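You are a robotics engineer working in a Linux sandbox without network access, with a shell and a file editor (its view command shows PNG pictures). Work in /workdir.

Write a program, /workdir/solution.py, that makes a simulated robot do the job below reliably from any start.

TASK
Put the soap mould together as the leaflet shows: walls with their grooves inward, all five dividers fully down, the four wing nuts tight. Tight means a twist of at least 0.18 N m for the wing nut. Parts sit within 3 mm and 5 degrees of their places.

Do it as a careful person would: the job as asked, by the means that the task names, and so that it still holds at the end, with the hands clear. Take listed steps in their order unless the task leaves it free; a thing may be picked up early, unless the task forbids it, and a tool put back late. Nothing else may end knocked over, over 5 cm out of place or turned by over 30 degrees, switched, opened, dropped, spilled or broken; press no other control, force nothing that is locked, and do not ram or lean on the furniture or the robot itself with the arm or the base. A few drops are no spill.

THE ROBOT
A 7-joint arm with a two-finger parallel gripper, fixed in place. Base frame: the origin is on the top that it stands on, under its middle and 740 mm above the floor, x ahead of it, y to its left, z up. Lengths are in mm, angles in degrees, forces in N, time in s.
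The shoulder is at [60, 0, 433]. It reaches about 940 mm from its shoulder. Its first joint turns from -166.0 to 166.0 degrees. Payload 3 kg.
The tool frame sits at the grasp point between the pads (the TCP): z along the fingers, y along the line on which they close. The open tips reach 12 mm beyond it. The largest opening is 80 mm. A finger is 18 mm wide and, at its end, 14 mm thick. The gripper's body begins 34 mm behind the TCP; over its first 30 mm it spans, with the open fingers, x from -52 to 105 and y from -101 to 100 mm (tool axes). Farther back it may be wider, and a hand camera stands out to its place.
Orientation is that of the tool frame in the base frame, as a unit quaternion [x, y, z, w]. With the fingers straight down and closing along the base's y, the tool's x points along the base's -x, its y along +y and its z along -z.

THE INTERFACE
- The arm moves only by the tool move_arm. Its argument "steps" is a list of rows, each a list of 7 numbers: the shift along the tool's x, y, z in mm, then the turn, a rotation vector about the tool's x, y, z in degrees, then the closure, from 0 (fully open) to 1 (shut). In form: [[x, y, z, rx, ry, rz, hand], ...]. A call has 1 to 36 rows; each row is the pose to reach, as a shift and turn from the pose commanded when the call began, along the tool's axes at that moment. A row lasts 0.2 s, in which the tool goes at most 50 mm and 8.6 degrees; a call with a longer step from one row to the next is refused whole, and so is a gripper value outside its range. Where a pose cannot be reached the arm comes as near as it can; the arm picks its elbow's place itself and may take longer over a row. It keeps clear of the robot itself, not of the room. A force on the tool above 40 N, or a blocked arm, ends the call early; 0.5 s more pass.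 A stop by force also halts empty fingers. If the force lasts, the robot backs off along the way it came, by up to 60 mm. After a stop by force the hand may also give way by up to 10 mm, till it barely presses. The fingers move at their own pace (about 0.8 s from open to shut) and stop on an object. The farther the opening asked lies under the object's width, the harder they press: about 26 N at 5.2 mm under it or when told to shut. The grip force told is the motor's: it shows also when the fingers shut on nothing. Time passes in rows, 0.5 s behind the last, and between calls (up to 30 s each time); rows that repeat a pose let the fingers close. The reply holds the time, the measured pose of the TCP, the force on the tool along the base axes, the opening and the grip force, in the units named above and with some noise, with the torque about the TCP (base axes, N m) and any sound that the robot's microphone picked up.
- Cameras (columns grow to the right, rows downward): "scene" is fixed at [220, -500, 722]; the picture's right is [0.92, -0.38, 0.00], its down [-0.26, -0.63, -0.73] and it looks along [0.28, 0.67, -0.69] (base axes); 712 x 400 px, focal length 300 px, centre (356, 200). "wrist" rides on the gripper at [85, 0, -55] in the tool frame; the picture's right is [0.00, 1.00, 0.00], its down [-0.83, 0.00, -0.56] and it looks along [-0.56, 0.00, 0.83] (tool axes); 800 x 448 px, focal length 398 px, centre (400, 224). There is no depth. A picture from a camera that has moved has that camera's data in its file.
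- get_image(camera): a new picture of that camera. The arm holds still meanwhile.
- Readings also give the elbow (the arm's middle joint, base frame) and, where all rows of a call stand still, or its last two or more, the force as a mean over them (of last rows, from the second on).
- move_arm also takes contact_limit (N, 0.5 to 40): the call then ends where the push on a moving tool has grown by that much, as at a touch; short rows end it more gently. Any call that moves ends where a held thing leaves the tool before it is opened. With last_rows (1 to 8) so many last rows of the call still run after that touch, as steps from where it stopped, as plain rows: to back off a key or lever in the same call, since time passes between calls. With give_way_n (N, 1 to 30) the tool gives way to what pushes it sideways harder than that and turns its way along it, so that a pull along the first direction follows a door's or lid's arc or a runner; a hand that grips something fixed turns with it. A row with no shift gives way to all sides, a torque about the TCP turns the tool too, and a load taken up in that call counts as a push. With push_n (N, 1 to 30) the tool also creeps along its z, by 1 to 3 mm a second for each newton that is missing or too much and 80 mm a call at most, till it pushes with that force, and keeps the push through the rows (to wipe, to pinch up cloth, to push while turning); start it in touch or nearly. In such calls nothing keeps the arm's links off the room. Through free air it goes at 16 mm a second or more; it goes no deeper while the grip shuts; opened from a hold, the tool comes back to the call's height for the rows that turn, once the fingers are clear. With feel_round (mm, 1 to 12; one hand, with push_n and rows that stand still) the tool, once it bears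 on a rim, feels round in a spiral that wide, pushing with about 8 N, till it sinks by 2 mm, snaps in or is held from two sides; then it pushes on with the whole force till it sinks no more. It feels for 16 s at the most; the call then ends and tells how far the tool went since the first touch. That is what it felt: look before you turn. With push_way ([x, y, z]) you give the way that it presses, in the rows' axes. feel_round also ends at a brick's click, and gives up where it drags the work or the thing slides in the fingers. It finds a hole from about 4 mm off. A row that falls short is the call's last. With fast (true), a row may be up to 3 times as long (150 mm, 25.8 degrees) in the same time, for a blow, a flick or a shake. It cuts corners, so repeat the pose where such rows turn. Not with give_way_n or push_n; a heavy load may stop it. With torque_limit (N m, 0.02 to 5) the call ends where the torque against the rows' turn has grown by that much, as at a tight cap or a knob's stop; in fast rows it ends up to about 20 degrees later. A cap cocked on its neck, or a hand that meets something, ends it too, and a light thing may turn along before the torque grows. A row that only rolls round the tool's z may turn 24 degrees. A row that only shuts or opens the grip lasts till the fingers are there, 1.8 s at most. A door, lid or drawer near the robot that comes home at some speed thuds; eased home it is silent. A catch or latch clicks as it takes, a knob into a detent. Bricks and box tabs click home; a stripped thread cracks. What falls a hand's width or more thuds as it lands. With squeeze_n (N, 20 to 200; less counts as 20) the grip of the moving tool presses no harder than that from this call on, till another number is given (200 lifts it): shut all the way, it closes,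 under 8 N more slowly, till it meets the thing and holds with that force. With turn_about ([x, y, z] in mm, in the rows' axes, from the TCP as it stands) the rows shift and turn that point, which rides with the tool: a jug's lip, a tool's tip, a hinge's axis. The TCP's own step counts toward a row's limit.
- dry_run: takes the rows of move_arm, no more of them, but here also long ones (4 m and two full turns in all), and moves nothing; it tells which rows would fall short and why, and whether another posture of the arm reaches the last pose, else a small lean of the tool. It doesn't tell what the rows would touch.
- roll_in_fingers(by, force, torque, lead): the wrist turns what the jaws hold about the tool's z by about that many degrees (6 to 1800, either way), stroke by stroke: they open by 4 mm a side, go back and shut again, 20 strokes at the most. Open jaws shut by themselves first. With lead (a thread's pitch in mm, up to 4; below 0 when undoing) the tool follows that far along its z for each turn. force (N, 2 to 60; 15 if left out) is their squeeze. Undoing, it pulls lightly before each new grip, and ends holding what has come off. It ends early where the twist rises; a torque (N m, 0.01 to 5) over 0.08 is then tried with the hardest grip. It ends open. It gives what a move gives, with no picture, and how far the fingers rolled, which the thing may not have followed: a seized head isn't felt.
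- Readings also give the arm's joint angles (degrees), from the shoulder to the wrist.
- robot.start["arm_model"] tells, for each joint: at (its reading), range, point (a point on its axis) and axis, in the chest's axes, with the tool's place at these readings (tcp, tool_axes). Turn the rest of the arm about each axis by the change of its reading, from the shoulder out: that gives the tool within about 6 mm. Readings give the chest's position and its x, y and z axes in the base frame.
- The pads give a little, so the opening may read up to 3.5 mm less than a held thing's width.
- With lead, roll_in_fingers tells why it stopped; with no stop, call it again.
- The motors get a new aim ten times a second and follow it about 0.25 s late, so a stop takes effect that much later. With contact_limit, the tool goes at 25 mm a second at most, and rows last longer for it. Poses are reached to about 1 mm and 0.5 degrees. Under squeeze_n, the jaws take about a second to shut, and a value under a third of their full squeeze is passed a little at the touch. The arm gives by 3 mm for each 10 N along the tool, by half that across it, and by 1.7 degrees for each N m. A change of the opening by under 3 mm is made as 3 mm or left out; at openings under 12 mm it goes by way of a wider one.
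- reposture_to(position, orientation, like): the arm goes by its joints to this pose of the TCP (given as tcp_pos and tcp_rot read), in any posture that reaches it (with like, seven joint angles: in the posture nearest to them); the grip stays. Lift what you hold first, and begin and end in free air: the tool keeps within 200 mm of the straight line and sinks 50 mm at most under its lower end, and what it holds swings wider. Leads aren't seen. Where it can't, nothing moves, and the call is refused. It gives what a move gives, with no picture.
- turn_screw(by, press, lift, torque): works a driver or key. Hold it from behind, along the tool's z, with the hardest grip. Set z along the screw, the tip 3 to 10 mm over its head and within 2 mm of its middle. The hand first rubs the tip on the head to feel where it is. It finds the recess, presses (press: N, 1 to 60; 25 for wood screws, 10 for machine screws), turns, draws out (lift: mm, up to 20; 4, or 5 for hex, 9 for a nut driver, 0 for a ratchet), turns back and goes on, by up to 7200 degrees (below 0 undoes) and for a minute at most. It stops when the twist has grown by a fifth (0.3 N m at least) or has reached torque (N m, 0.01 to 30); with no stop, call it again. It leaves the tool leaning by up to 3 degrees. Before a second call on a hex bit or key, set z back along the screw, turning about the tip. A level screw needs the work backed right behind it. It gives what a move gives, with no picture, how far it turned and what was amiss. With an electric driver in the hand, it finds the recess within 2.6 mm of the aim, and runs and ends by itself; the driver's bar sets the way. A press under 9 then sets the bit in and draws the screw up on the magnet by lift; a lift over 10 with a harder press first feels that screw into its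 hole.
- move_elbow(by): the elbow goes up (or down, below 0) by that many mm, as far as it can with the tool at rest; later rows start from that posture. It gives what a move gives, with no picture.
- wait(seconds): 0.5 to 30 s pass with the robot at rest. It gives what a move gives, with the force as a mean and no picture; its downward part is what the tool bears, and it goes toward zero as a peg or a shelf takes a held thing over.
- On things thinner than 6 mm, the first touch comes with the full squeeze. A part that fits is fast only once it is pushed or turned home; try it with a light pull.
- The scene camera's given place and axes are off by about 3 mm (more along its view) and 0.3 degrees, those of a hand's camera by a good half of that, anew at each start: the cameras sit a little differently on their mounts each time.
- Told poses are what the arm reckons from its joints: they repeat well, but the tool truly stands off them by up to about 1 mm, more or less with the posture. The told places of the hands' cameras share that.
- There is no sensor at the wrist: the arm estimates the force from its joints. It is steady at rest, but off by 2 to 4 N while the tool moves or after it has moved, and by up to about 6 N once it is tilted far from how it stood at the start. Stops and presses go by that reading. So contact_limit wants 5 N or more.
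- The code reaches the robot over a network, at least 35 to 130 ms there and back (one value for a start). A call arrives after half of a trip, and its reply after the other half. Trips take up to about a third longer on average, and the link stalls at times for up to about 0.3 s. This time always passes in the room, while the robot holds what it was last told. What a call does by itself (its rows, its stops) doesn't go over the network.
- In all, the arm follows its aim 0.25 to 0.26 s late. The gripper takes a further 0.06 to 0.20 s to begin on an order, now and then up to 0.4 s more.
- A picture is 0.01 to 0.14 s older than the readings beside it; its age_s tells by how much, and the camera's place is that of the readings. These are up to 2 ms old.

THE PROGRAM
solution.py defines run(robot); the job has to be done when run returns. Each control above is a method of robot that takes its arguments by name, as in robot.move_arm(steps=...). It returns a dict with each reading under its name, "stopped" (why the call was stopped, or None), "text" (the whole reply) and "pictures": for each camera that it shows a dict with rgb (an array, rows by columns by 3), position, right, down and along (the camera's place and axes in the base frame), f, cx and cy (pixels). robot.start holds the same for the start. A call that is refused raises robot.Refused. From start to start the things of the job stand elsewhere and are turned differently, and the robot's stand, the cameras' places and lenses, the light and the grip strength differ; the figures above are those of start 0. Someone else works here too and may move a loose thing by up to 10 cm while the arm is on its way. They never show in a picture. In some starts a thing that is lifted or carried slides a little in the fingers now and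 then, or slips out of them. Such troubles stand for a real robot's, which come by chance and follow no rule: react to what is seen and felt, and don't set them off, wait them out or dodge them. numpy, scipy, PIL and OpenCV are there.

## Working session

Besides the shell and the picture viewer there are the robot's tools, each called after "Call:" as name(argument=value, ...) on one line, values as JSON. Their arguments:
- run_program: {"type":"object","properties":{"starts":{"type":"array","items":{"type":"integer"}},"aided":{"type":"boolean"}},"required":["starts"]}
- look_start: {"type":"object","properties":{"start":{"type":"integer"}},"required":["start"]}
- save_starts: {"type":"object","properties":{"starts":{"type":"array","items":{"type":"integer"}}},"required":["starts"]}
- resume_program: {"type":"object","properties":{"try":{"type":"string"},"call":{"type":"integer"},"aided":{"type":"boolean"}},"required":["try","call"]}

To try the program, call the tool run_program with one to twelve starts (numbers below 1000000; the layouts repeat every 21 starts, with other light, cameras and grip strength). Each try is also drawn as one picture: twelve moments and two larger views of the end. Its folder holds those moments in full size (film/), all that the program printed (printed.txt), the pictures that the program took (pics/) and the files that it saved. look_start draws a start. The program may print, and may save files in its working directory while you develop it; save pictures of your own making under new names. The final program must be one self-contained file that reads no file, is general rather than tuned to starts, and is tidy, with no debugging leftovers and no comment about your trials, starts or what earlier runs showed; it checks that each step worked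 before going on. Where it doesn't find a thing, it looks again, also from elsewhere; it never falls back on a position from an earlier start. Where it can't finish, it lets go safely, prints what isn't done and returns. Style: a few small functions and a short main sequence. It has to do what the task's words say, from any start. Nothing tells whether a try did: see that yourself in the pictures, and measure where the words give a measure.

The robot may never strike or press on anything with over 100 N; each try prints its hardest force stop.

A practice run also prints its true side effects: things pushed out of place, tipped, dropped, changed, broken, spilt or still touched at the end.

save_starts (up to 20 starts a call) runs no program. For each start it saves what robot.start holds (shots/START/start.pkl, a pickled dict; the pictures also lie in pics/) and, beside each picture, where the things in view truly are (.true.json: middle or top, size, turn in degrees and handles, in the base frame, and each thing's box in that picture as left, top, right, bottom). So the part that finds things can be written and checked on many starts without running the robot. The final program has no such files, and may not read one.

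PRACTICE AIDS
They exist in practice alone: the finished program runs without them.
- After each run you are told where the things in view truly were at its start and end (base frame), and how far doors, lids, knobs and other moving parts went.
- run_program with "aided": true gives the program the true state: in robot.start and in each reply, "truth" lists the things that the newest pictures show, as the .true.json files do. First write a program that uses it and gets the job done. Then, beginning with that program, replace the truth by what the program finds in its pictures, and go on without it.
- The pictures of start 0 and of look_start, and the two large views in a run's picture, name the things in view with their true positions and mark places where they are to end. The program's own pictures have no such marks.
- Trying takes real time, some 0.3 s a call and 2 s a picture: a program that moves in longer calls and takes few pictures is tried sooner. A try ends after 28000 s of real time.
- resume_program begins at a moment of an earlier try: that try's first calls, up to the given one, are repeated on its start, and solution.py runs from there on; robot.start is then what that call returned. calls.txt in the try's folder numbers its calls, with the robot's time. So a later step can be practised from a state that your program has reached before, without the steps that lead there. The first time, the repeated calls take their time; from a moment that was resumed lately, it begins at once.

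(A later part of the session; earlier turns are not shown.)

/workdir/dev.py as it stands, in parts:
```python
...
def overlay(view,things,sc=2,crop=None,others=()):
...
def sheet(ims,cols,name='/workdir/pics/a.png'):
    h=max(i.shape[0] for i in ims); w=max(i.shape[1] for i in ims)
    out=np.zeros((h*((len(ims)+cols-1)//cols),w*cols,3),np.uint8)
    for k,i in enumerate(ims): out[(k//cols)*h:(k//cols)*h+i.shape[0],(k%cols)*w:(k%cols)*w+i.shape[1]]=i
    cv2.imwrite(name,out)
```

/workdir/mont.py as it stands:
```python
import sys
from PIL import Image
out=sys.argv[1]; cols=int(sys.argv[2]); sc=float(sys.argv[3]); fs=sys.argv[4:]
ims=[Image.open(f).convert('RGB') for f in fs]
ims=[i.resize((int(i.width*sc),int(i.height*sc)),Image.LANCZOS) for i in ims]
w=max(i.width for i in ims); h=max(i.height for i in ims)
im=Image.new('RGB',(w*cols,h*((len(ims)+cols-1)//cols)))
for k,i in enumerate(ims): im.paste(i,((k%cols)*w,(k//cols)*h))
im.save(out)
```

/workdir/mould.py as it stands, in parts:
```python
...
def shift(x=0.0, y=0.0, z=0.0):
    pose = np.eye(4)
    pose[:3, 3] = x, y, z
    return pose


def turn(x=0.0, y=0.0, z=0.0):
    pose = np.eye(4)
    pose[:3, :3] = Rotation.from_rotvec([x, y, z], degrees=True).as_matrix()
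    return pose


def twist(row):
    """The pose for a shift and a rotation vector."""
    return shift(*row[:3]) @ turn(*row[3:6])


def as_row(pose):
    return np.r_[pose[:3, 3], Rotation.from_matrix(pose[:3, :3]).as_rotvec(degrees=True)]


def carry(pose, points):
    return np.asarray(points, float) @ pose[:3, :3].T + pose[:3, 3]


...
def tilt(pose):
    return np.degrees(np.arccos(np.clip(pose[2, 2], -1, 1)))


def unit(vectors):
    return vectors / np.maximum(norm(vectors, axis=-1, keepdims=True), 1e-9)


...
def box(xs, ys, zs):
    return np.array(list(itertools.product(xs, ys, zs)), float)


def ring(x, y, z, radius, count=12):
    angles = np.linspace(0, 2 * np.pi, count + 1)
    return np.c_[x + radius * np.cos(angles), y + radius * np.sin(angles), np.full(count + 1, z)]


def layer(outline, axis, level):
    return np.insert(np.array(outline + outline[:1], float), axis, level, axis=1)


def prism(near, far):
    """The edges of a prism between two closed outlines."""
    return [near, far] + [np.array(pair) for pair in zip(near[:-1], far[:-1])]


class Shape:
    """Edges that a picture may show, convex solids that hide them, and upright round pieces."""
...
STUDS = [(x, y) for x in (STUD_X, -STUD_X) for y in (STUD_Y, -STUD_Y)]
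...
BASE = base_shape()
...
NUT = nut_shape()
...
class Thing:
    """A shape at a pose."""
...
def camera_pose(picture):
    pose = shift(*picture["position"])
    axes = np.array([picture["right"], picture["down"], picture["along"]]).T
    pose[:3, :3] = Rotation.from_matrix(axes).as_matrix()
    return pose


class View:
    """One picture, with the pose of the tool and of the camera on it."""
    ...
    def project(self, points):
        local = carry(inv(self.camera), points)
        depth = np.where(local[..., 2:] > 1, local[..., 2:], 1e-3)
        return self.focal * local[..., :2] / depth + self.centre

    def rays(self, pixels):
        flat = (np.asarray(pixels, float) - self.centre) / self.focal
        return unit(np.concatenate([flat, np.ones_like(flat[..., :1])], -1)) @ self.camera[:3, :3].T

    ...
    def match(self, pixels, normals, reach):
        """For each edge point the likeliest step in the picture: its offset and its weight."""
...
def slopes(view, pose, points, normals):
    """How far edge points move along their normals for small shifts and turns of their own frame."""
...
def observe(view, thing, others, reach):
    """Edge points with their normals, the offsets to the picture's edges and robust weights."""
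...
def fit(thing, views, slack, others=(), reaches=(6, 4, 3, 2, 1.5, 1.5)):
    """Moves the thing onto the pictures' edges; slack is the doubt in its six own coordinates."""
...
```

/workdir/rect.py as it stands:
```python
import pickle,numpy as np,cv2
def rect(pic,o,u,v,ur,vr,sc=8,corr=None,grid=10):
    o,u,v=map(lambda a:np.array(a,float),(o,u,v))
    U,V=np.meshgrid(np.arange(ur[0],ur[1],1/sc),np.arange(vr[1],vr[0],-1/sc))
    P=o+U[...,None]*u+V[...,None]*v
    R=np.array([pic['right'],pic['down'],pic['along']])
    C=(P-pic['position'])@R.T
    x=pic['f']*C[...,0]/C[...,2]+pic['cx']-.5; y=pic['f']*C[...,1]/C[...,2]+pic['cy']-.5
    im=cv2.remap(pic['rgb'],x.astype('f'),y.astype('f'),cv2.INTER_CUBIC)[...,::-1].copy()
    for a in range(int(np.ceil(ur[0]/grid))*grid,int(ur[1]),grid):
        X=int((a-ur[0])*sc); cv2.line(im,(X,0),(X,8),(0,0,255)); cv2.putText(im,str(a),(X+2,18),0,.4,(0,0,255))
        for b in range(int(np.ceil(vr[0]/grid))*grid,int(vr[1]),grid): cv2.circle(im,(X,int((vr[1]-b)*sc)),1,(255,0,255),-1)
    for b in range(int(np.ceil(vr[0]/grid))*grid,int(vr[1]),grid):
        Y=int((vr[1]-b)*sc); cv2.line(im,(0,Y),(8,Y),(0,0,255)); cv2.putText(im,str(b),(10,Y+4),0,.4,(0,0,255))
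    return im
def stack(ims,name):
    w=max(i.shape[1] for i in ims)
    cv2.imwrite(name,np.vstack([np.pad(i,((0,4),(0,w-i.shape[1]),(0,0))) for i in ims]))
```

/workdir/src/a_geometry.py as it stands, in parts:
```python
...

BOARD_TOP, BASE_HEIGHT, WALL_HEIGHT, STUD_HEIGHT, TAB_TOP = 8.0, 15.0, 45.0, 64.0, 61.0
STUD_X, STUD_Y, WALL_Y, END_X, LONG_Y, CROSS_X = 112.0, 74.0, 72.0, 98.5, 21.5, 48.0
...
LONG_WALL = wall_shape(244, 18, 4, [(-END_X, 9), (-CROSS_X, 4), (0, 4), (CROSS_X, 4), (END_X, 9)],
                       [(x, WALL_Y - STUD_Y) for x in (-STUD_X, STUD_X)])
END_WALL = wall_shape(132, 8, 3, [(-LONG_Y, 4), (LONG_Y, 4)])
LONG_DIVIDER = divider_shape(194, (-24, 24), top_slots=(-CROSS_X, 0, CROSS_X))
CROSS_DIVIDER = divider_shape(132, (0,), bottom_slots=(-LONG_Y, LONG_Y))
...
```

View /workdir/pics/a.png

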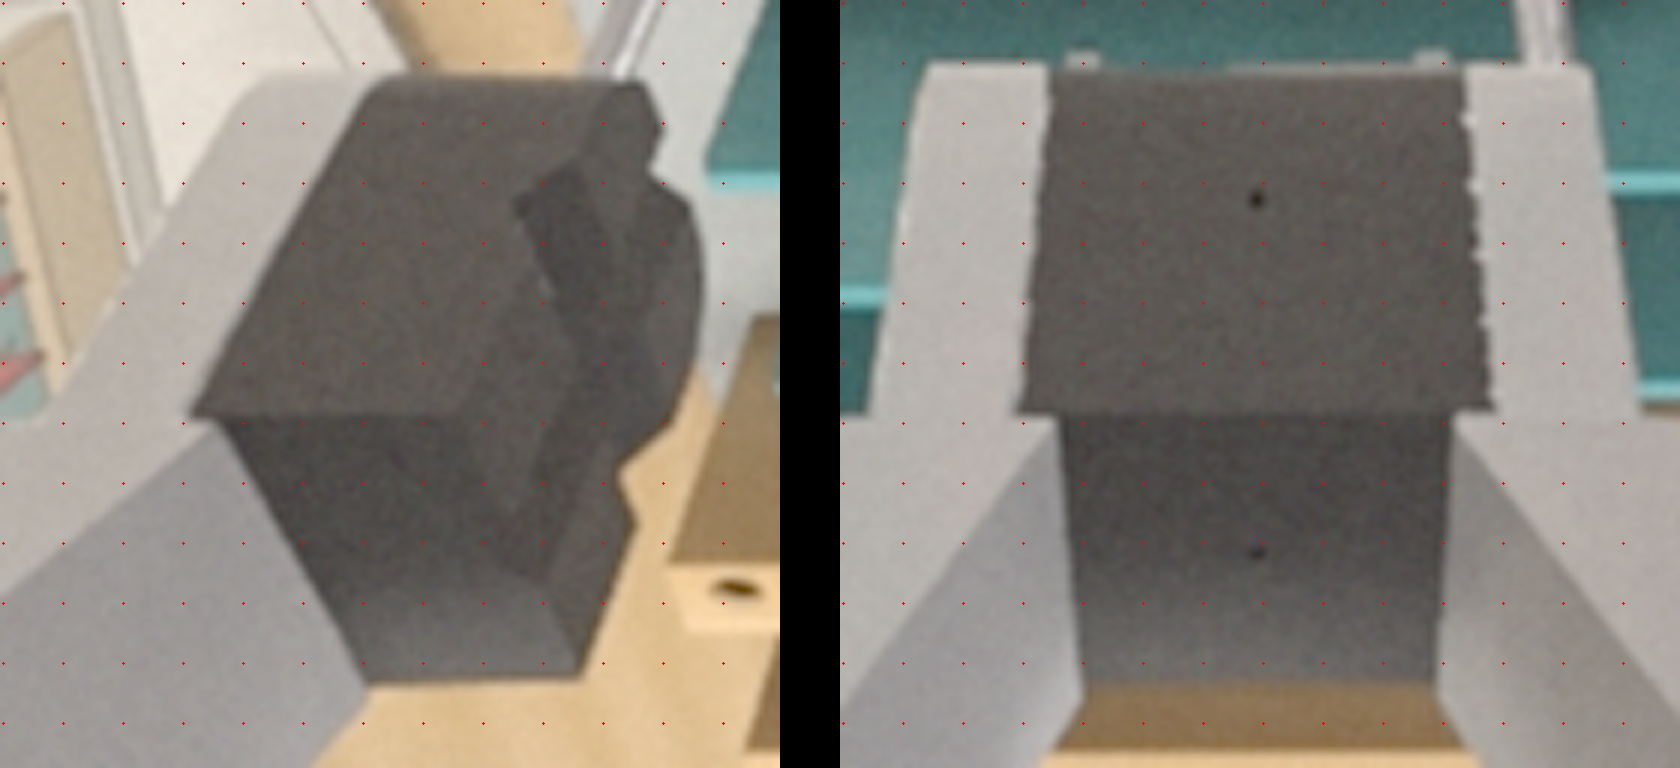

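```bash
cd /workdir; cat >> dev.py <<'E'
MOUNT0=shift(85,0,-55.3)@turn(y=-34.2)@turn(z=90)
def mkview(r,mount=MOUNT0):
    p=r['pictures']['wrist']; tool=camera_pose(p)@inv(MOUNT0); tool[:3,3]=r['tcp_pos']
    return View(p,tool,mount,r['opening'])
def bundle(views,things,slacks,reaches=(8,6,4,3,2,2,1.5,1.5),vs=(0.3,0.3,0.3,.03,.03,.03),ms=(3,3,3,.3,.3,.3),others=()):
    n=6*(1+len(things)+len(views))
    sig=np.r_[ms,np.ravel(slacks),np.tile(vs,len(views))]+1e-4; total=np.zeros(n)
    for reach in reaches:
        A=np.diag(1/sig**2); b=-total/sig**2; res=[]
        for i,v in enumerate(views):
            for j,t in enumerate(things):
                pts,nm,off,w=observe(v,t,[o for o in list(things)+list(others) if o is not t],reach)
                if not len(pts): continue
                J=np.zeros((len(pts),n))
                J[:,:6]=-slopes(v,v.camera,carry(inv(v.camera)@t.pose,pts),nm)
                J[:,6+6*j:12+6*j]=slopes(v,t.pose,pts,nm)
                k=6*(1+len(things)+i)
                J[:,k:k+6]=-slopes(v,v.tool,carry(inv(v.tool)@t.pose,pts),nm)
                A+=J.T@(J*w[:,None]); b+=J.T@(w*off); res.append((w*off**2).sum()/w.sum() if w.sum()>0 else 0)
        d=np.linalg.solve(A,b); total+=d
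        m=views[0].mount@twist(d[:6])
        for j,t in enumerate(things): t.pose=t.pose@twist(d[6+6*j:12+6*j])
        for i,v in enumerate(views):
            k=6*(1+len(things)+i); v.mount=m; v.tool=v.tool@twist(d[k:k+6])
    return total.reshape(-1,6),np.sqrt(np.diag(inv(A))).reshape(-1,6),np.sqrt(np.mean(res))
E
cat > t1.py <<'E'
from dev import *
S=pickle.load(open('geo.pkl','rb'))
V=[mkview(r) for t,r in S[:9]]
base=Thing(BASE,shift(500,195,23))
tot,sd,rms=bundle(V,[base],[(5,5,2,.2,.2,2)])
print(tot,sd[:2],rms)
print(as_row(base.pose),V[0].mount[:3,3])
# pieces
ths=[Thing(Shape([ring(0,0,64,2.8,8)],[np.vstack([ring(0,0,z,2.9,8) for z in (0,64)])],[(0,0,(0,3.),(64,3.))]),base.pose@shift(x,y,0)) for x,y in STUDS]
sl=[(2,2,2,0,0,0)]*4
for a,b in (((-131,-91),(131,-91)),((131,-91),(131,91)),((131,91),(-131,91)),((-131,91),(-131,-91))):
    ths.append(Thing(Shape([np.array([[*a,0.],[*b,0]])],[box((-130,130),(-90,90),(-15,-1))]),base.pose.copy())); sl.append((2,2,2,0,0,0))
tot,sd,rms=bundle(V,ths,sl,reaches=(3,2,2,1.5,1.5))
print(tot[:9],rms)
sheet([overlay(V[i],ths,2) for i in (1,7)],1)
pickle.dump(V[0].mount,open('m11.pkl','wb'))
E
python3 t1.py
```

```text
[[ 0.49  1.32  1.86  0.13 -0.14  0.27]
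 [-0.15 -0.02  3.09 -0.03 -0.05 -0.03]
 [-0.01 -0.1  -0.19  0.   -0.    0.  ]
 [-0.04  0.05 -0.08 -0.01 -0.    0.01]
 [-0.11  0.08 -0.27 -0.   -0.    0.  ]
 [ 0.05 -0.05 -0.05  0.01 -0.   -0.01]
 [ 0.03 -0.15  0.3   0.    0.   -0.03]
 [-0.17  0.18  0.23 -0.    0.    0.02]
 [ 0.19 -0.02  0.08  0.    0.01  0.01]
 [-0.06  0.14 -0.01 -0.   -0.   -0.  ]
 [ 0.11 -0.13 -0.   -0.    0.    0.  ]] [[0.2  0.38 0.72 0.03 0.04 0.07]
 [0.11 0.11 0.79 0.03 0.03 0.07]] 0.25846377587880043
[499.85 194.98  26.09  -0.03  -0.05  -0.03] [ 82.86   0.49 -54.5 ]
[[-0.04  0.02 -0.19 -0.02  0.01 -0.  ]
 [-0.1   0.03 -0.47  0.    0.   -0.  ]
 [ 0.02  0.02 -1.2   0.   -0.   -0.  ]
 [ 0.01 -0.   -0.56 -0.    0.    0.  ]
 [-0.   -0.02 -0.5  -0.    0.    0.  ]
 [-0.   -0.08  0.17 -0.    0.    0.  ]
 [-0.11 -0.    0.41  0.   -0.    0.  ]
 [ 0.    0.13 -0.03 -0.    0.   -0.  ]
 [ 0.16 -0.    0.53  0.    0.    0.  ]] 0.37475165217588113
```

View /workdir/pics/a.png

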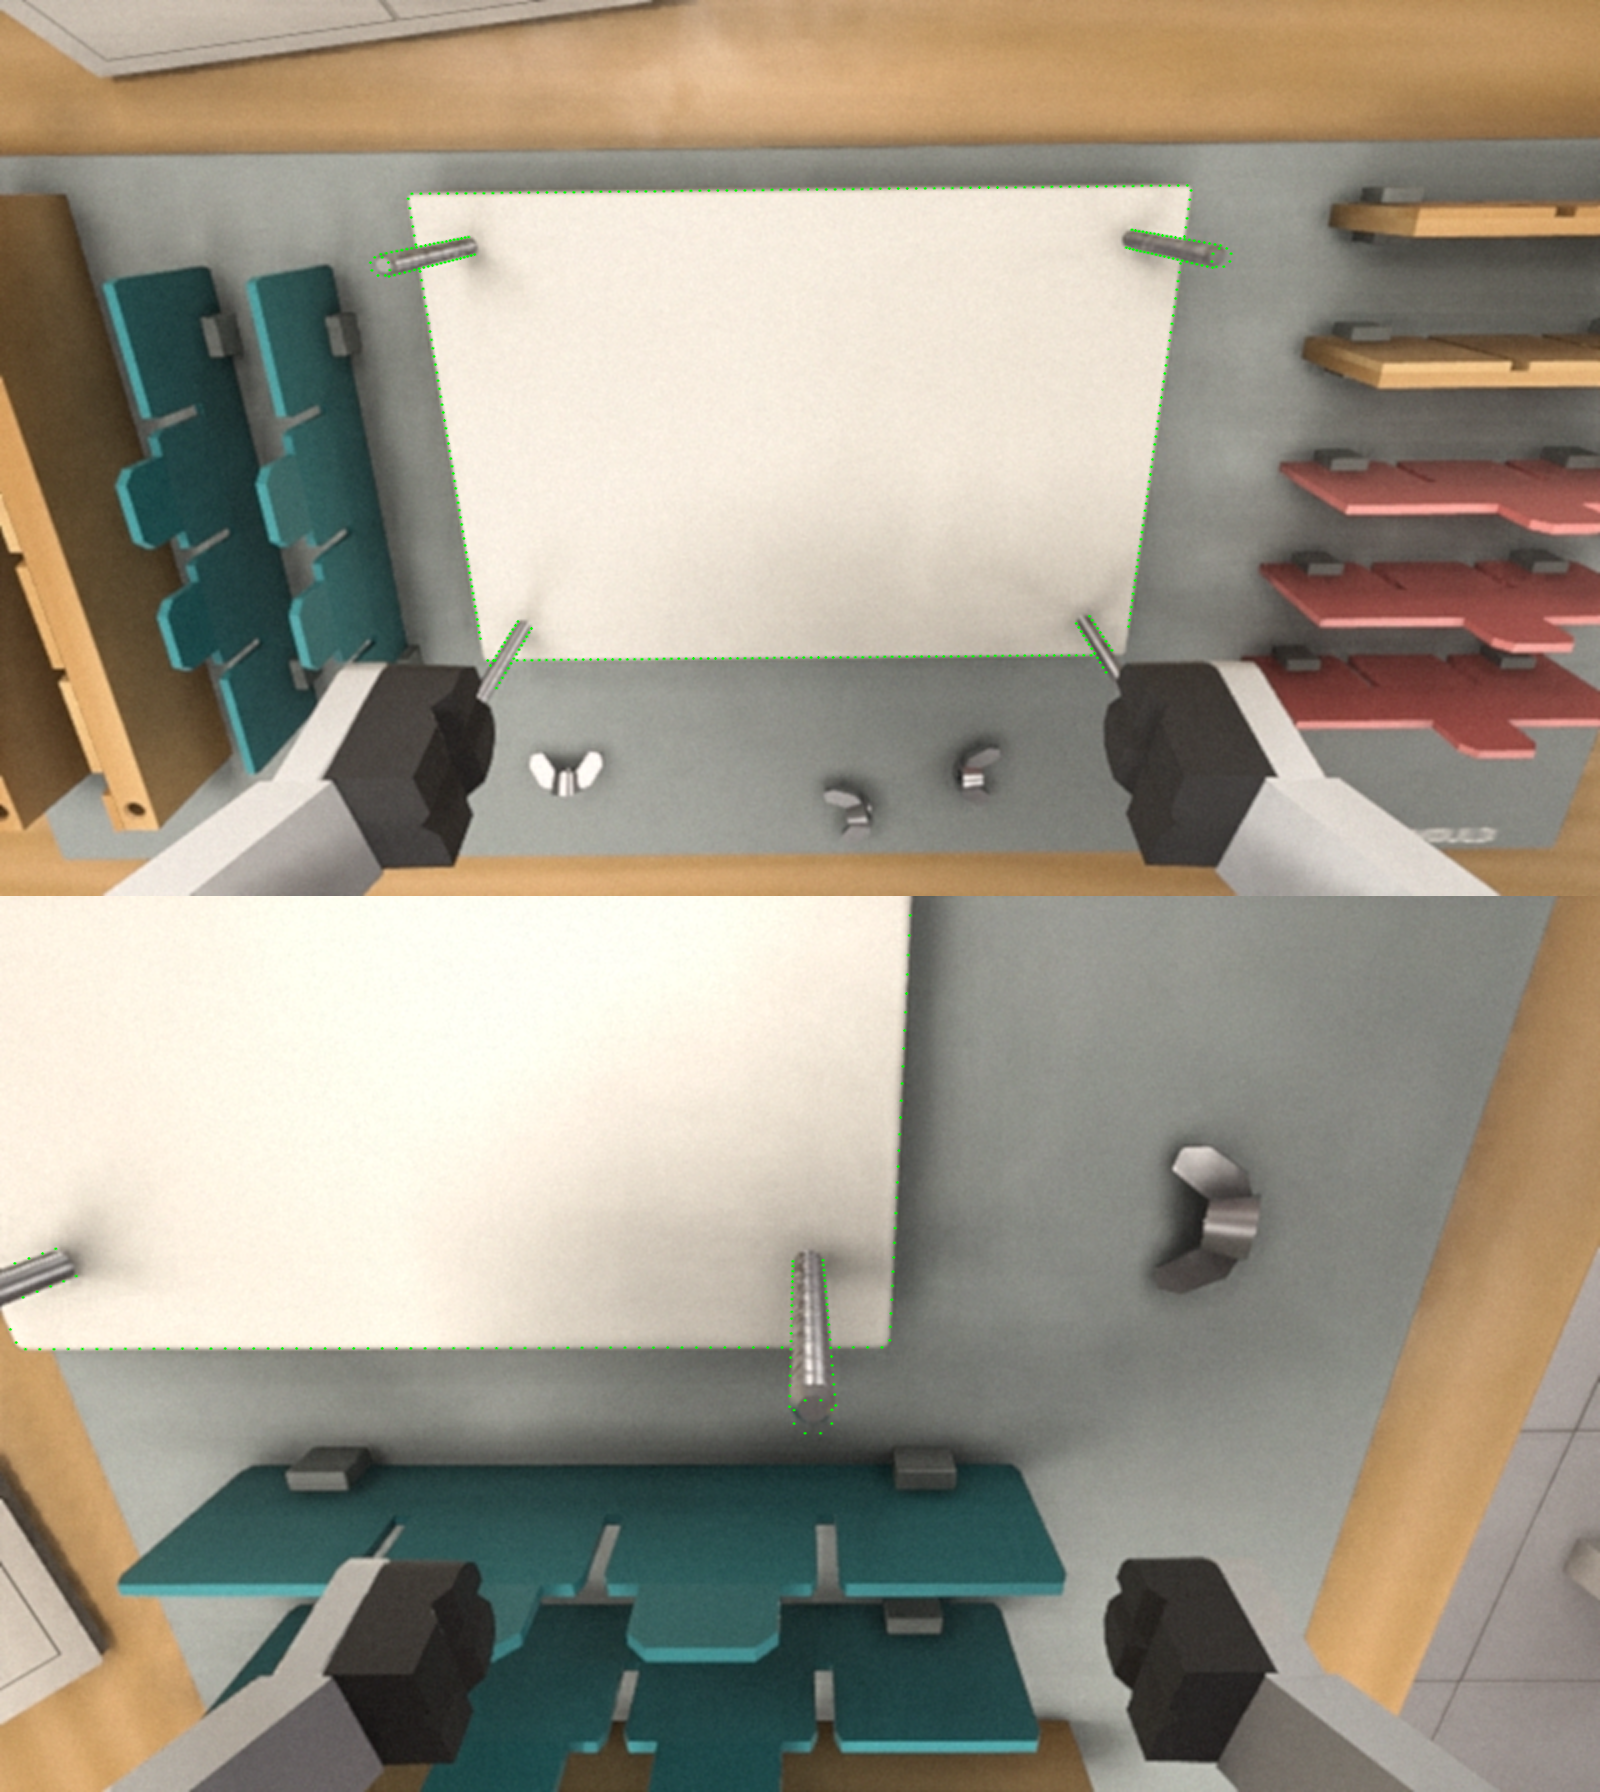

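```bash
cd /workdir; sed -i 's/= 8.0, 15.0, 45.0, 64.0, 61.0/= 8.0, 18.0, 45.0, 61.0, 61.0/' src/a_geometry.py; cat > t2.py <<'E'
from dev import *
S=pickle.load(open('geo.pkl','rb'))
V=[mkview(r) for t,r in S[:9]]
base=Thing(BASE,shift(500,195,26))
tot,sd,rms=bundle(V,[base],[(5,5,0.01,.01,.01,2)])
m=V[0].mount; print(tot[:2],rms,m[:3,3]); pickle.dump(m,open('m11.pkl','wb'))
v=mkview(S[27][1],m); v.tool=np.eye(4)
# pad corners, triangulated through the opening
def tri(a,b,d):
    ra,rb=v.rays(a),v.rays(b); e=m[:3,3]
    s=np.linalg.lstsq(np.c_[ra,-rb],np.array([0,-d,0]),rcond=None)[0]; return e+rb*s[1]
print(tri([192,332.5],[364.8,331.5],40.1),tri([161.2,388.5],[359.2,388],40.1),tri([191,433.6],[370,433.3],40.1))
V=[mkview(r,m) for t,r in S[:26]]
T=[Thing(LONG_WALL,shift(770,225,8)@turn(z=-90)),Thing(LONG_DIVIDER,shift(673,225,8)@turn(z=90)),Thing(LONG_DIVIDER,shift(718,225,8)@turn(z=90)),Thing(CROSS_DIVIDER,shift(245,301,8)),Thing(END_WALL,shift(245,163,8)@turn(z=180))]
T[0].shape=LONG_WALL
ims=[]
for t,ii in zip(T,((12,13,15,9),(14,15,7,12),(14,15,12),(16,18,8),(17,18,1))):
    sc=fit(t,[V[i] for i in ii],(3,3,3,1,1,1),[o for o in T if o is not t]); print(as_row(t.pose),sc)
    ims.append(overlay(V[ii[0]],[t],2,others=T))
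sheet([ims[0][:,600:1000],ims[1][200:700,200:1400]],2); 
import rect; rect.stack([cv2.rotate(ims[0][:,600:1000],0),ims[1][300:700,200:1400],ims[3][330:650,400:1200],ims[4][330:550,300:1300]],'pics/a.png')
E
python3 t2.py
```

```text
[[ 0.4   1.25  1.95  0.12 -0.12  0.29]
 [-0.15 -0.01  0.   -0.   -0.01 -0.04]] 0.2684562612076717 [ 82.87   0.4  -54.39]
[10.5  -7.97  7.98] [10.29 -8.09 -6.39] [-5.82 -6.63 -6.98]
[770.3  224.79   7.32   0.19  -0.31 -90.02] 0.7911189423301774
[672.9  224.78   7.14  -0.2    0.12  89.96] 0.4548693257593369
[717.84 224.72   7.17  -0.09   0.46  90.02] 0.5539878779933092
[244.79 301.06   7.12   0.04   0.08  -0.18] 0.5335128391412809
[244.54 163.18   8.35   0.47  -0.23 179.95] 0.6190645319825618
```

View /workdir/pics/a.png

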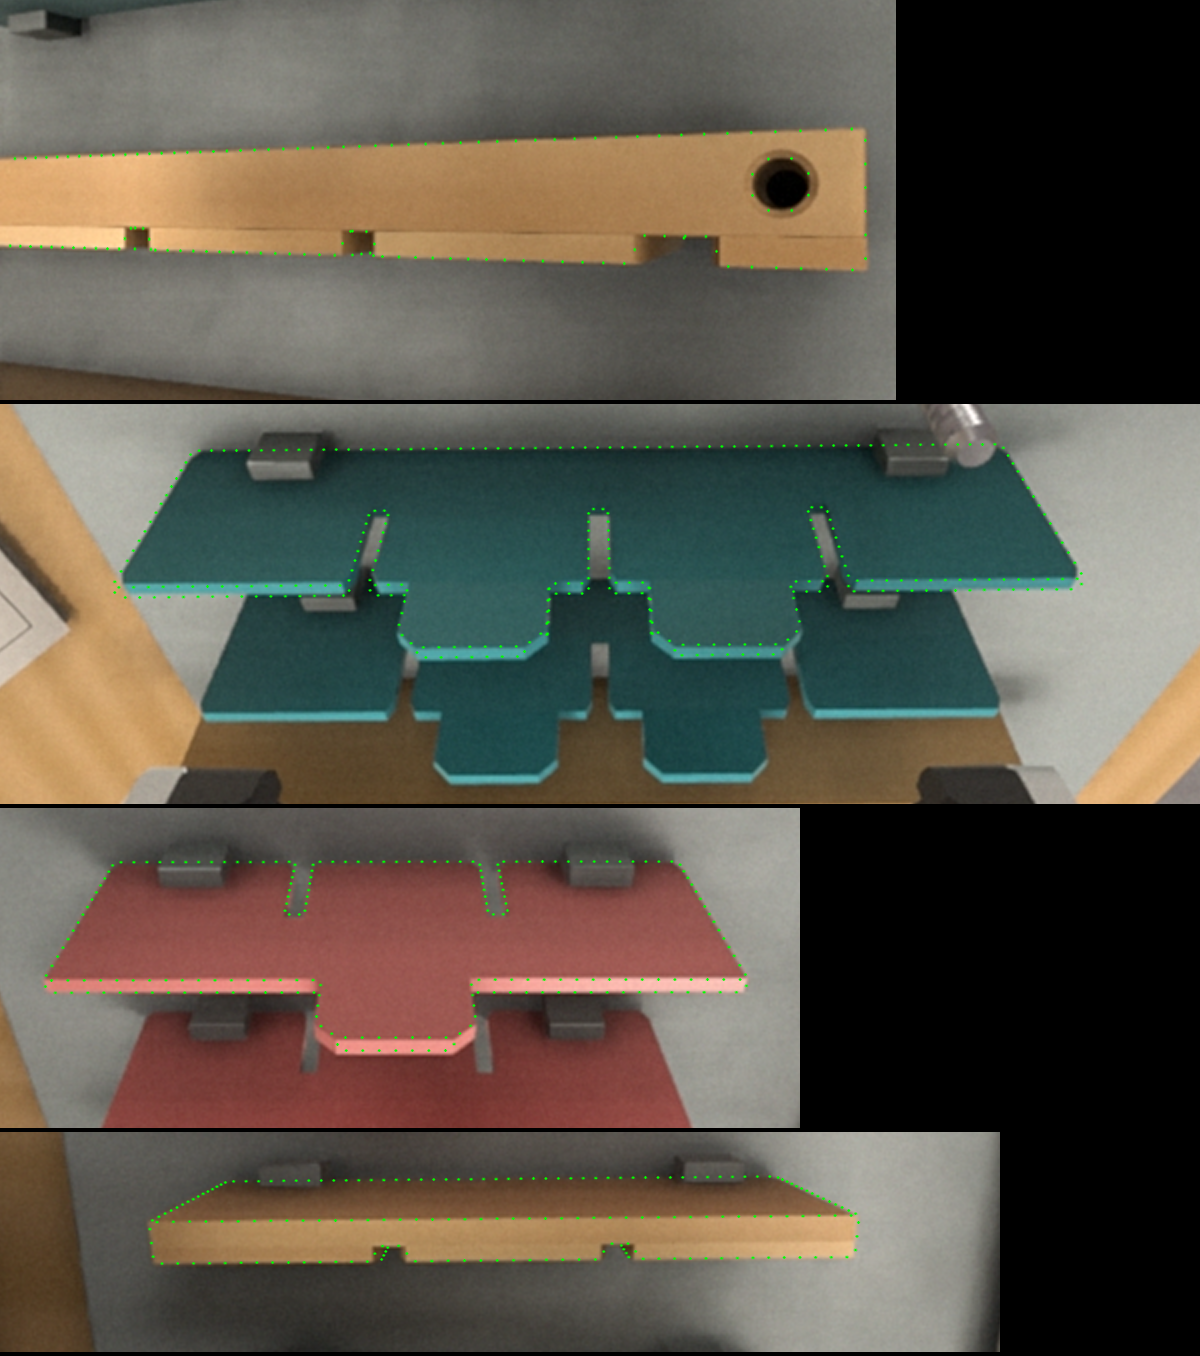

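```bash
cd /workdir; cat > t3.py <<'E'
from dev import *
from scipy.optimize import minimize
S=pickle.load(open('geo.pkl','rb')); m=pickle.load(open('m11.pkl','rb'))
def pfit(build,x,views,reaches,step=0.02,sig=1.0):
    # build(x,view)->Thing ; Gauss-Newton over shape parameters (fixed sample count by freezing topology)
    x=np.array(x,float); x0=x.copy()
    for reach in reaches:
        A=np.eye(len(x))/sig**2; b=-(x-x0)/sig**2; tw=0;n=0
        for v in views:
            P,T,ok=build(x,v,True)
            px=v.project(P); al=unit(v.project(P+0.1*T)-px); nm=np.c_[-al[:,1],al[:,0]]
            off,q=v.match(px,nm,reach); w=ok*q/(1+(off/(.45*reach))**2)
            J=np.array([((v.project(build(x+step*e,v,False)[0])-px)*nm).sum(1)/step for e in np.eye(len(x))]).T
            A+=J.T@(J*w[:,None]); b+=J.T@(w*off); tw+=w.sum(); n+=ok.sum()
        x+=np.linalg.solve(A,b)
    return x,tw/n
def seg(a,b,n): 
    a,b=np.array(a,float),np.array(b,float); s=(np.arange(n)+.5)[:,None]/n
    return a+(b-a)*s,np.tile(unit(b-a),(n,1))
if __name__=='__main__':
    V=[mkview(S[i][1],m) for i in range(27,32)]
    for v,i in zip(V,range(27,32)): v.tool=np.eye(4); v.op=S[i][1]['opening']
    def fb(x,v,vis):
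        xf,zt,zb,yo,xr,zr,dy,yo2=x; L=[]
        for s in(-1,1):
            o=v.op/2
            L+=[seg((xf,dy+s*(o+2),zt),(xf,dy+s*(o+7),zt),6),seg((xf,dy+s*(o+yo),zt-1),(xf,dy+s*(o+yo2),zb+1),12),seg((xr,dy+s*(o+2),zr),(xr,dy+s*(o+6),zr),6),seg((xf,dy+s*(o+2),zb),(xf,dy+s*(o+7),zb),6)]
        P=np.vstack([l[0] for l in L]);T=np.vstack([l[1] for l in L]); return P,T,np.ones(len(P),bool)
    print(pfit(fb,[8.8,9.4,-5.3,9,-7.8,-5.6,0,9],V,(6,5,4,3,2,2,1.5,1.5),sig=2))
    import rect
    def cal(i):
        v=mkview(S[i][1],m); C=v.camera
        return dict(rgb=S[i][1]['pictures']['wrist']['rgb'],right=C[:3,0],down=C[:3,1],along=C[:3,2],position=C[:3,3],f=v.focal,cx=400,cy=224)
    rect.stack([rect.rect(cal(14),[671.4,224.8,8],[0,1,0],[0,0,1],(-102,10),(-3,66),10,grid=5),rect.rect(cal(16),[244.8,302.5,8],[1,0,0],[0,0,1],(-72,40),(-3,66),10,grid=5)],'pics/a.png')
    # nut
    for ii,c,yw,tl in (((19,20,21,22),(479,379,14),109,99),((23,24,25),(608,354,13),1,117)):
        V=[mkview(S[i][1],m) for i in ii]; best=[]
        for yaw in range(0,360,15):
            for roll in (-15,0,15):
                t=Thing(NUT,shift(*c)@turn(z=yaw)@turn(x=tl)@turn(z=roll)@shift(z=-8.5))
                sc=fit(t,V,(2,2,2,10,10,10),reaches=(6,4,3,2,1.5)); best.append((sc,yaw,roll,t))
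        best.sort(key=lambda a:-a[0]); t=best[0][3]; print([(round(b[0],2),b[1],b[2]) for b in best[:6]],t.middle,tilt(t.pose),t.pose[2])
        pickle.dump(t.pose,open(f'nut{tl}.pkl','wb'))
        sheet([overlay(v,[t],4,crop=400) for v in V],4,f'pics/n{tl}.png')
E
python3 t3.py; python3 mont.py pics/b.png 1 1 pics/n99.png pics/n117.png
```

```text
(array([ 8.55,  9.65, -5.3 ,  9.37, -7.94, -5.85, -0.08,  9.38]), np.float64(0.802837655046285))
[(np.float64(0.33), 105, 15), (np.float64(0.3), 105, 0), (np.float64(0.28), 120, 15), (np.float64(0.23), 105, -15), (np.float64(0.22), 120, 0), (np.float64(0.16), 120, -15)] [479.64 378.39  13.73] 99.91199482954735 [ 0.2   0.96 -0.17 15.2 ]
[(np.float64(0.16), 0, 0), (np.float64(0.14), 345, -15), (np.float64(0.13), 15, -15), (np.float64(0.12), 0, 15), (np.float64(0.12), 0, -15), (np.float64(0.12), 345, 0)] [608.55 355.12  14.  ] 119.65376029361084 [-0.04  0.87 -0.49 18.2 ]
```

View /workdir/pics/a.png

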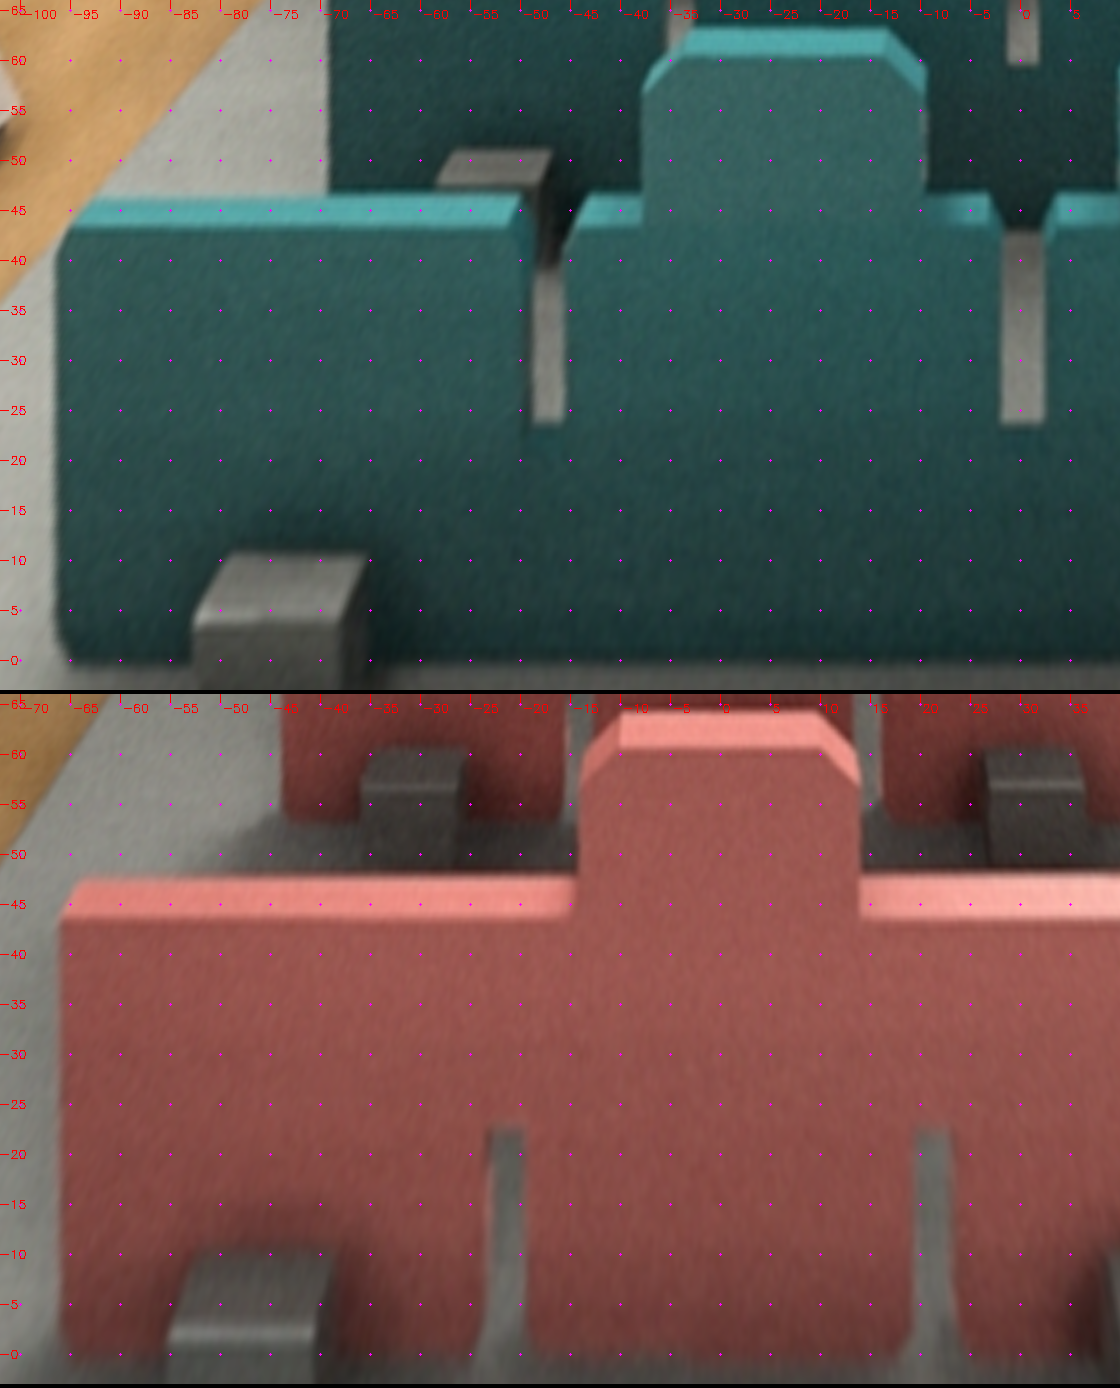

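View /workdir/pics/b.png

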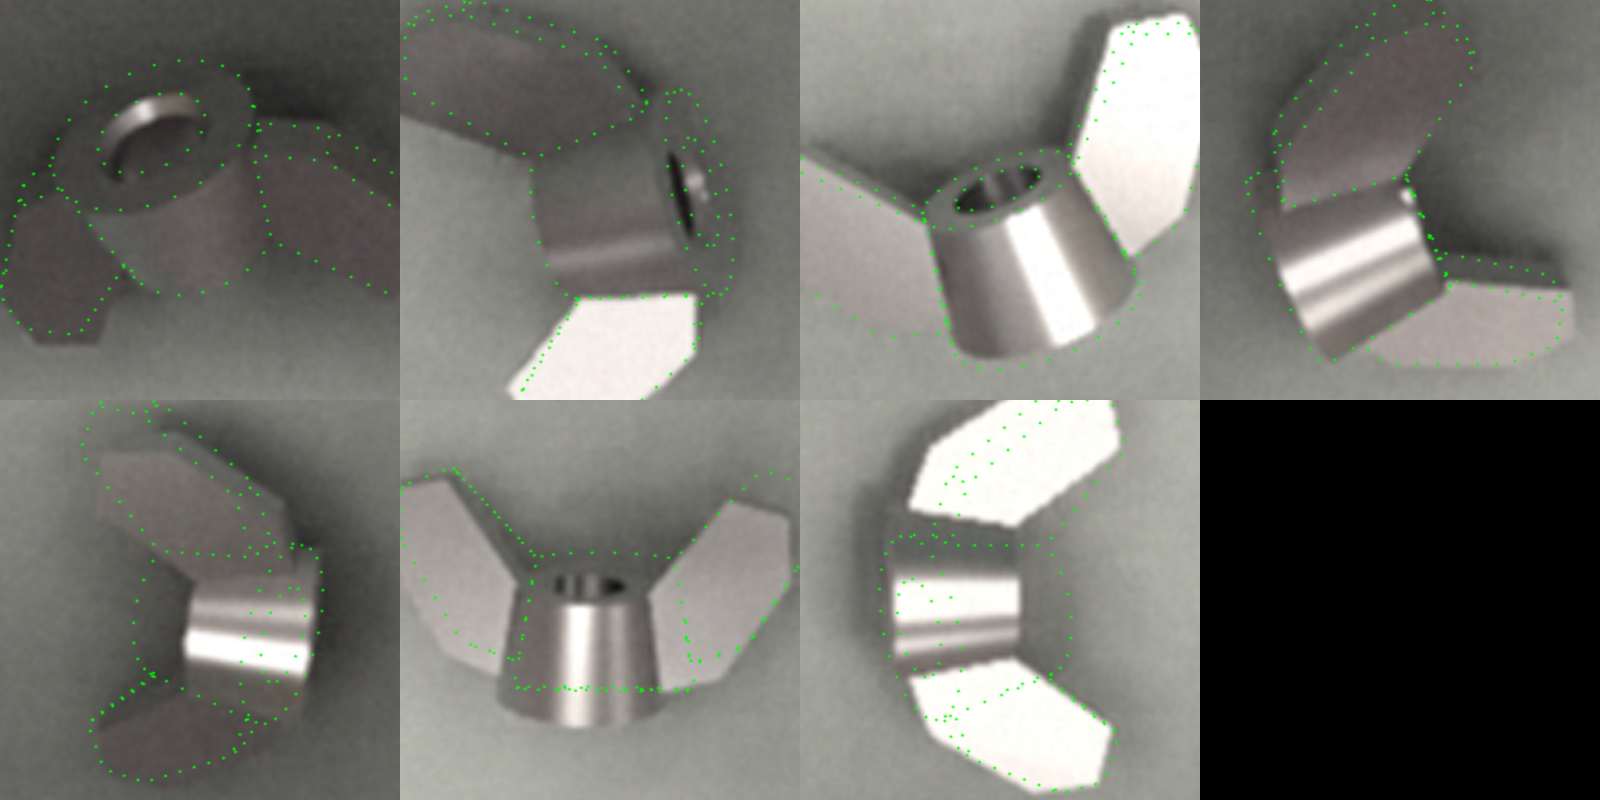

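```bash
cd /workdir; cat > t4.py <<'E'
from dev import *
import rect
S=pickle.load(open('geo.pkl','rb')); m=pickle.load(open('m11.pkl','rb'))
def cal(i):
    v=mkview(S[i][1],m); C=v.camera
    return dict(rgb=S[i][1]['pictures']['wrist']['rgb'],right=C[:3,0],down=C[:3,1],along=C[:3,2],position=C[:3,3],f=v.focal,cx=400,cy=224)
P=shift(608,354,13.3)@turn(z=1)@turn(x=117)@shift(z=-8.5)@shift(y=1.5)
Q=pickle.load(open('nut99.pkl','rb'))@shift(y=1.5)
ims=[rect.rect(cal(i),T[:3,3],T[:3,0],T[:3,2],(-20,20),(-4,21),20,grid=2) for i,T in ((25,P),(23,P),(21,Q),(20,Q))]
sheet(ims,2)
E
python3 t4.py
```

```text
(no output)
```

View /workdir/pics/a.png

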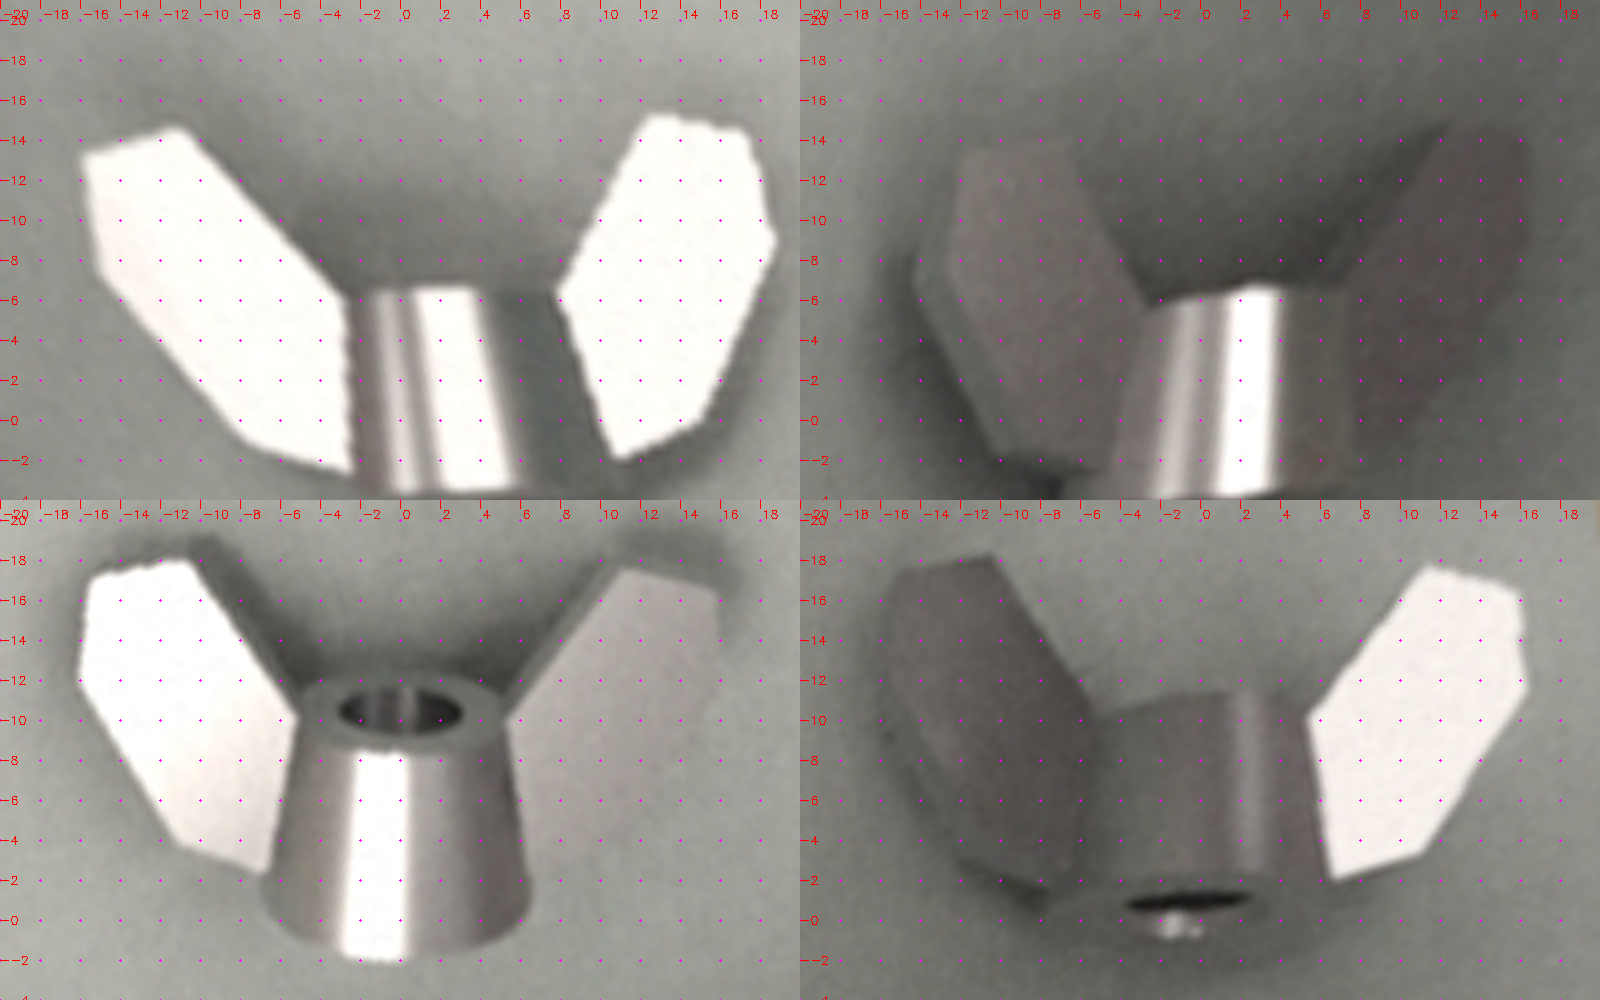

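```bash
cd /workdir; cat > t5.py <<'E'
from dev import *
from t3 import seg,pfit
S=pickle.load(open('geo.pkl','rb')); m=pickle.load(open('m11.pkl','rb'))
def nut(w,h=10,r0=7,r1=5.5,th=1.5,rb=3.7,rt=3.1):
    lines = [ring(0, 0, 0, r0, 24), ring(0, 0, h, r1, 20), ring(0, 0, 0, rb, 14), ring(0, 0, h, rt, 12)]
    solids = [np.vstack([ring(0, 0, 0, r0, 16), ring(0, 0, h, r1, 16)])]
    for side in (-1, 1):
        faces = [layer([(side * x, z) for x, z in w], 1, y) for y in (-th, th)]
        lines += prism(*faces); solids.append(np.vstack(faces))
    return Shape(lines, solids, [(0, 0, (0, r0), (h, r1))], spacing=1.0)
x=np.array([6.6,1.5,11.1,3,16,11.1,15.6,16.1,10.9,17,5.3,9.4,9.4,7,5.5,1.5])
mk=lambda x:nut([tuple(a) for a in x[:12].reshape(6,2)],*x[12:])
N=mk(x); rng=np.random.default_rng(0); TT=[]
for ii,c,yw,tl in (((19,20,21,22),(479,379,14),109,99),((23,24,25),(608,354,13),1,117)):
    V=[mkview(S[i][1],m) for i in ii]; best=[]
    for k in range(40):
        t=Thing(N,shift(*(c+rng.normal(0,1.2,3)))@turn(z=yw)@turn(x=rng.uniform(90,125))@turn(z=rng.uniform(-15,15))@shift(z=-8.5))
        sc=fit(t,V,(2,2,2,10,10,10),reaches=(8,6,4,3,2,1.5)); best.append((sc,t))
    best.sort(key=lambda a:-a[0]); t=best[0][1]; print([round(float(b[0]),2) for b in best[:8]],t.middle,tilt(t.pose),t.pose[2]); TT.append((t,V))
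def total(x):
    N=mk(x); s=0
    for t,V in TT:
        t2=Thing(N,t.pose.copy()); s+=fit(t2,V,(2,2,2,10,10,10),reaches=(2,1.5,1.5))
    return s
cur=total(x)
for st in (0.3,0.3,0.15,0.15):
    for i in range(len(x)):
        for d in (st,-st):
            y=x.copy(); y[i]+=d; s=total(y)
            if s>cur: x,cur=y,s; break
    print(x,cur)
ims=[]
for t,V in TT:
    t.shape=mk(x); print(fit(t,V,(2,2,2,10,10,10)),t.middle,tilt(t.pose),t.pose[2], carry(t.pose,t.shape.corners)[:,2].min()); ims+=[overlay(v,[t],3,crop=400) for v in V]
sheet(ims,4)
E
time python3 t5.py
```

```text
[0.43, 0.43, 0.43, 0.43, 0.43, 0.43, 0.43, 0.35] [480.24 378.62  13.74] 98.37249174079204 [ 0.18  0.97 -0.15 14.98]
[0.52, 0.52, 0.52, 0.52, 0.52, 0.52, 0.49, 0.37] [610.1  356.45  13.62] 96.71460007302039 [-0.18  0.98 -0.12 14.61]
[ 6.6  1.5 11.1  3.  16.  11.1 15.6 16.1 10.9 17.3  5.3  9.4  9.1  7.   5.5  1.5] 0.9646719724132393
[ 6.6  1.5 11.1  3.  16.  10.8 15.6 16.1 11.2 17.3  5.3  9.4  9.1  6.7  5.5  1.5] 0.972893545939773
[ 6.6   1.35 11.1   3.   16.   10.8  15.45 16.1  11.05 17.15  5.3   9.25  9.1   6.85  5.5   1.5 ] 0.9923519591631762
[ 6.6   1.35 11.1   3.   16.   10.8  15.45 16.1  10.9  17.    5.3   9.4   9.1   6.85  5.5   1.5 ] 0.9955582382097876
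0.447947692985318 [480.35 378.66  13.72] 98.62654328093427 [ 0.18  0.97 -0.15 14.99] 8.282664423897437
0.5487788853582035 [610.12 356.41  13.67] 97.41524200031742 [-0.18  0.98 -0.13 14.77] 8.082654751129038
real	0m18.201s
user	0m17.726s
sys	0m0.454s
```

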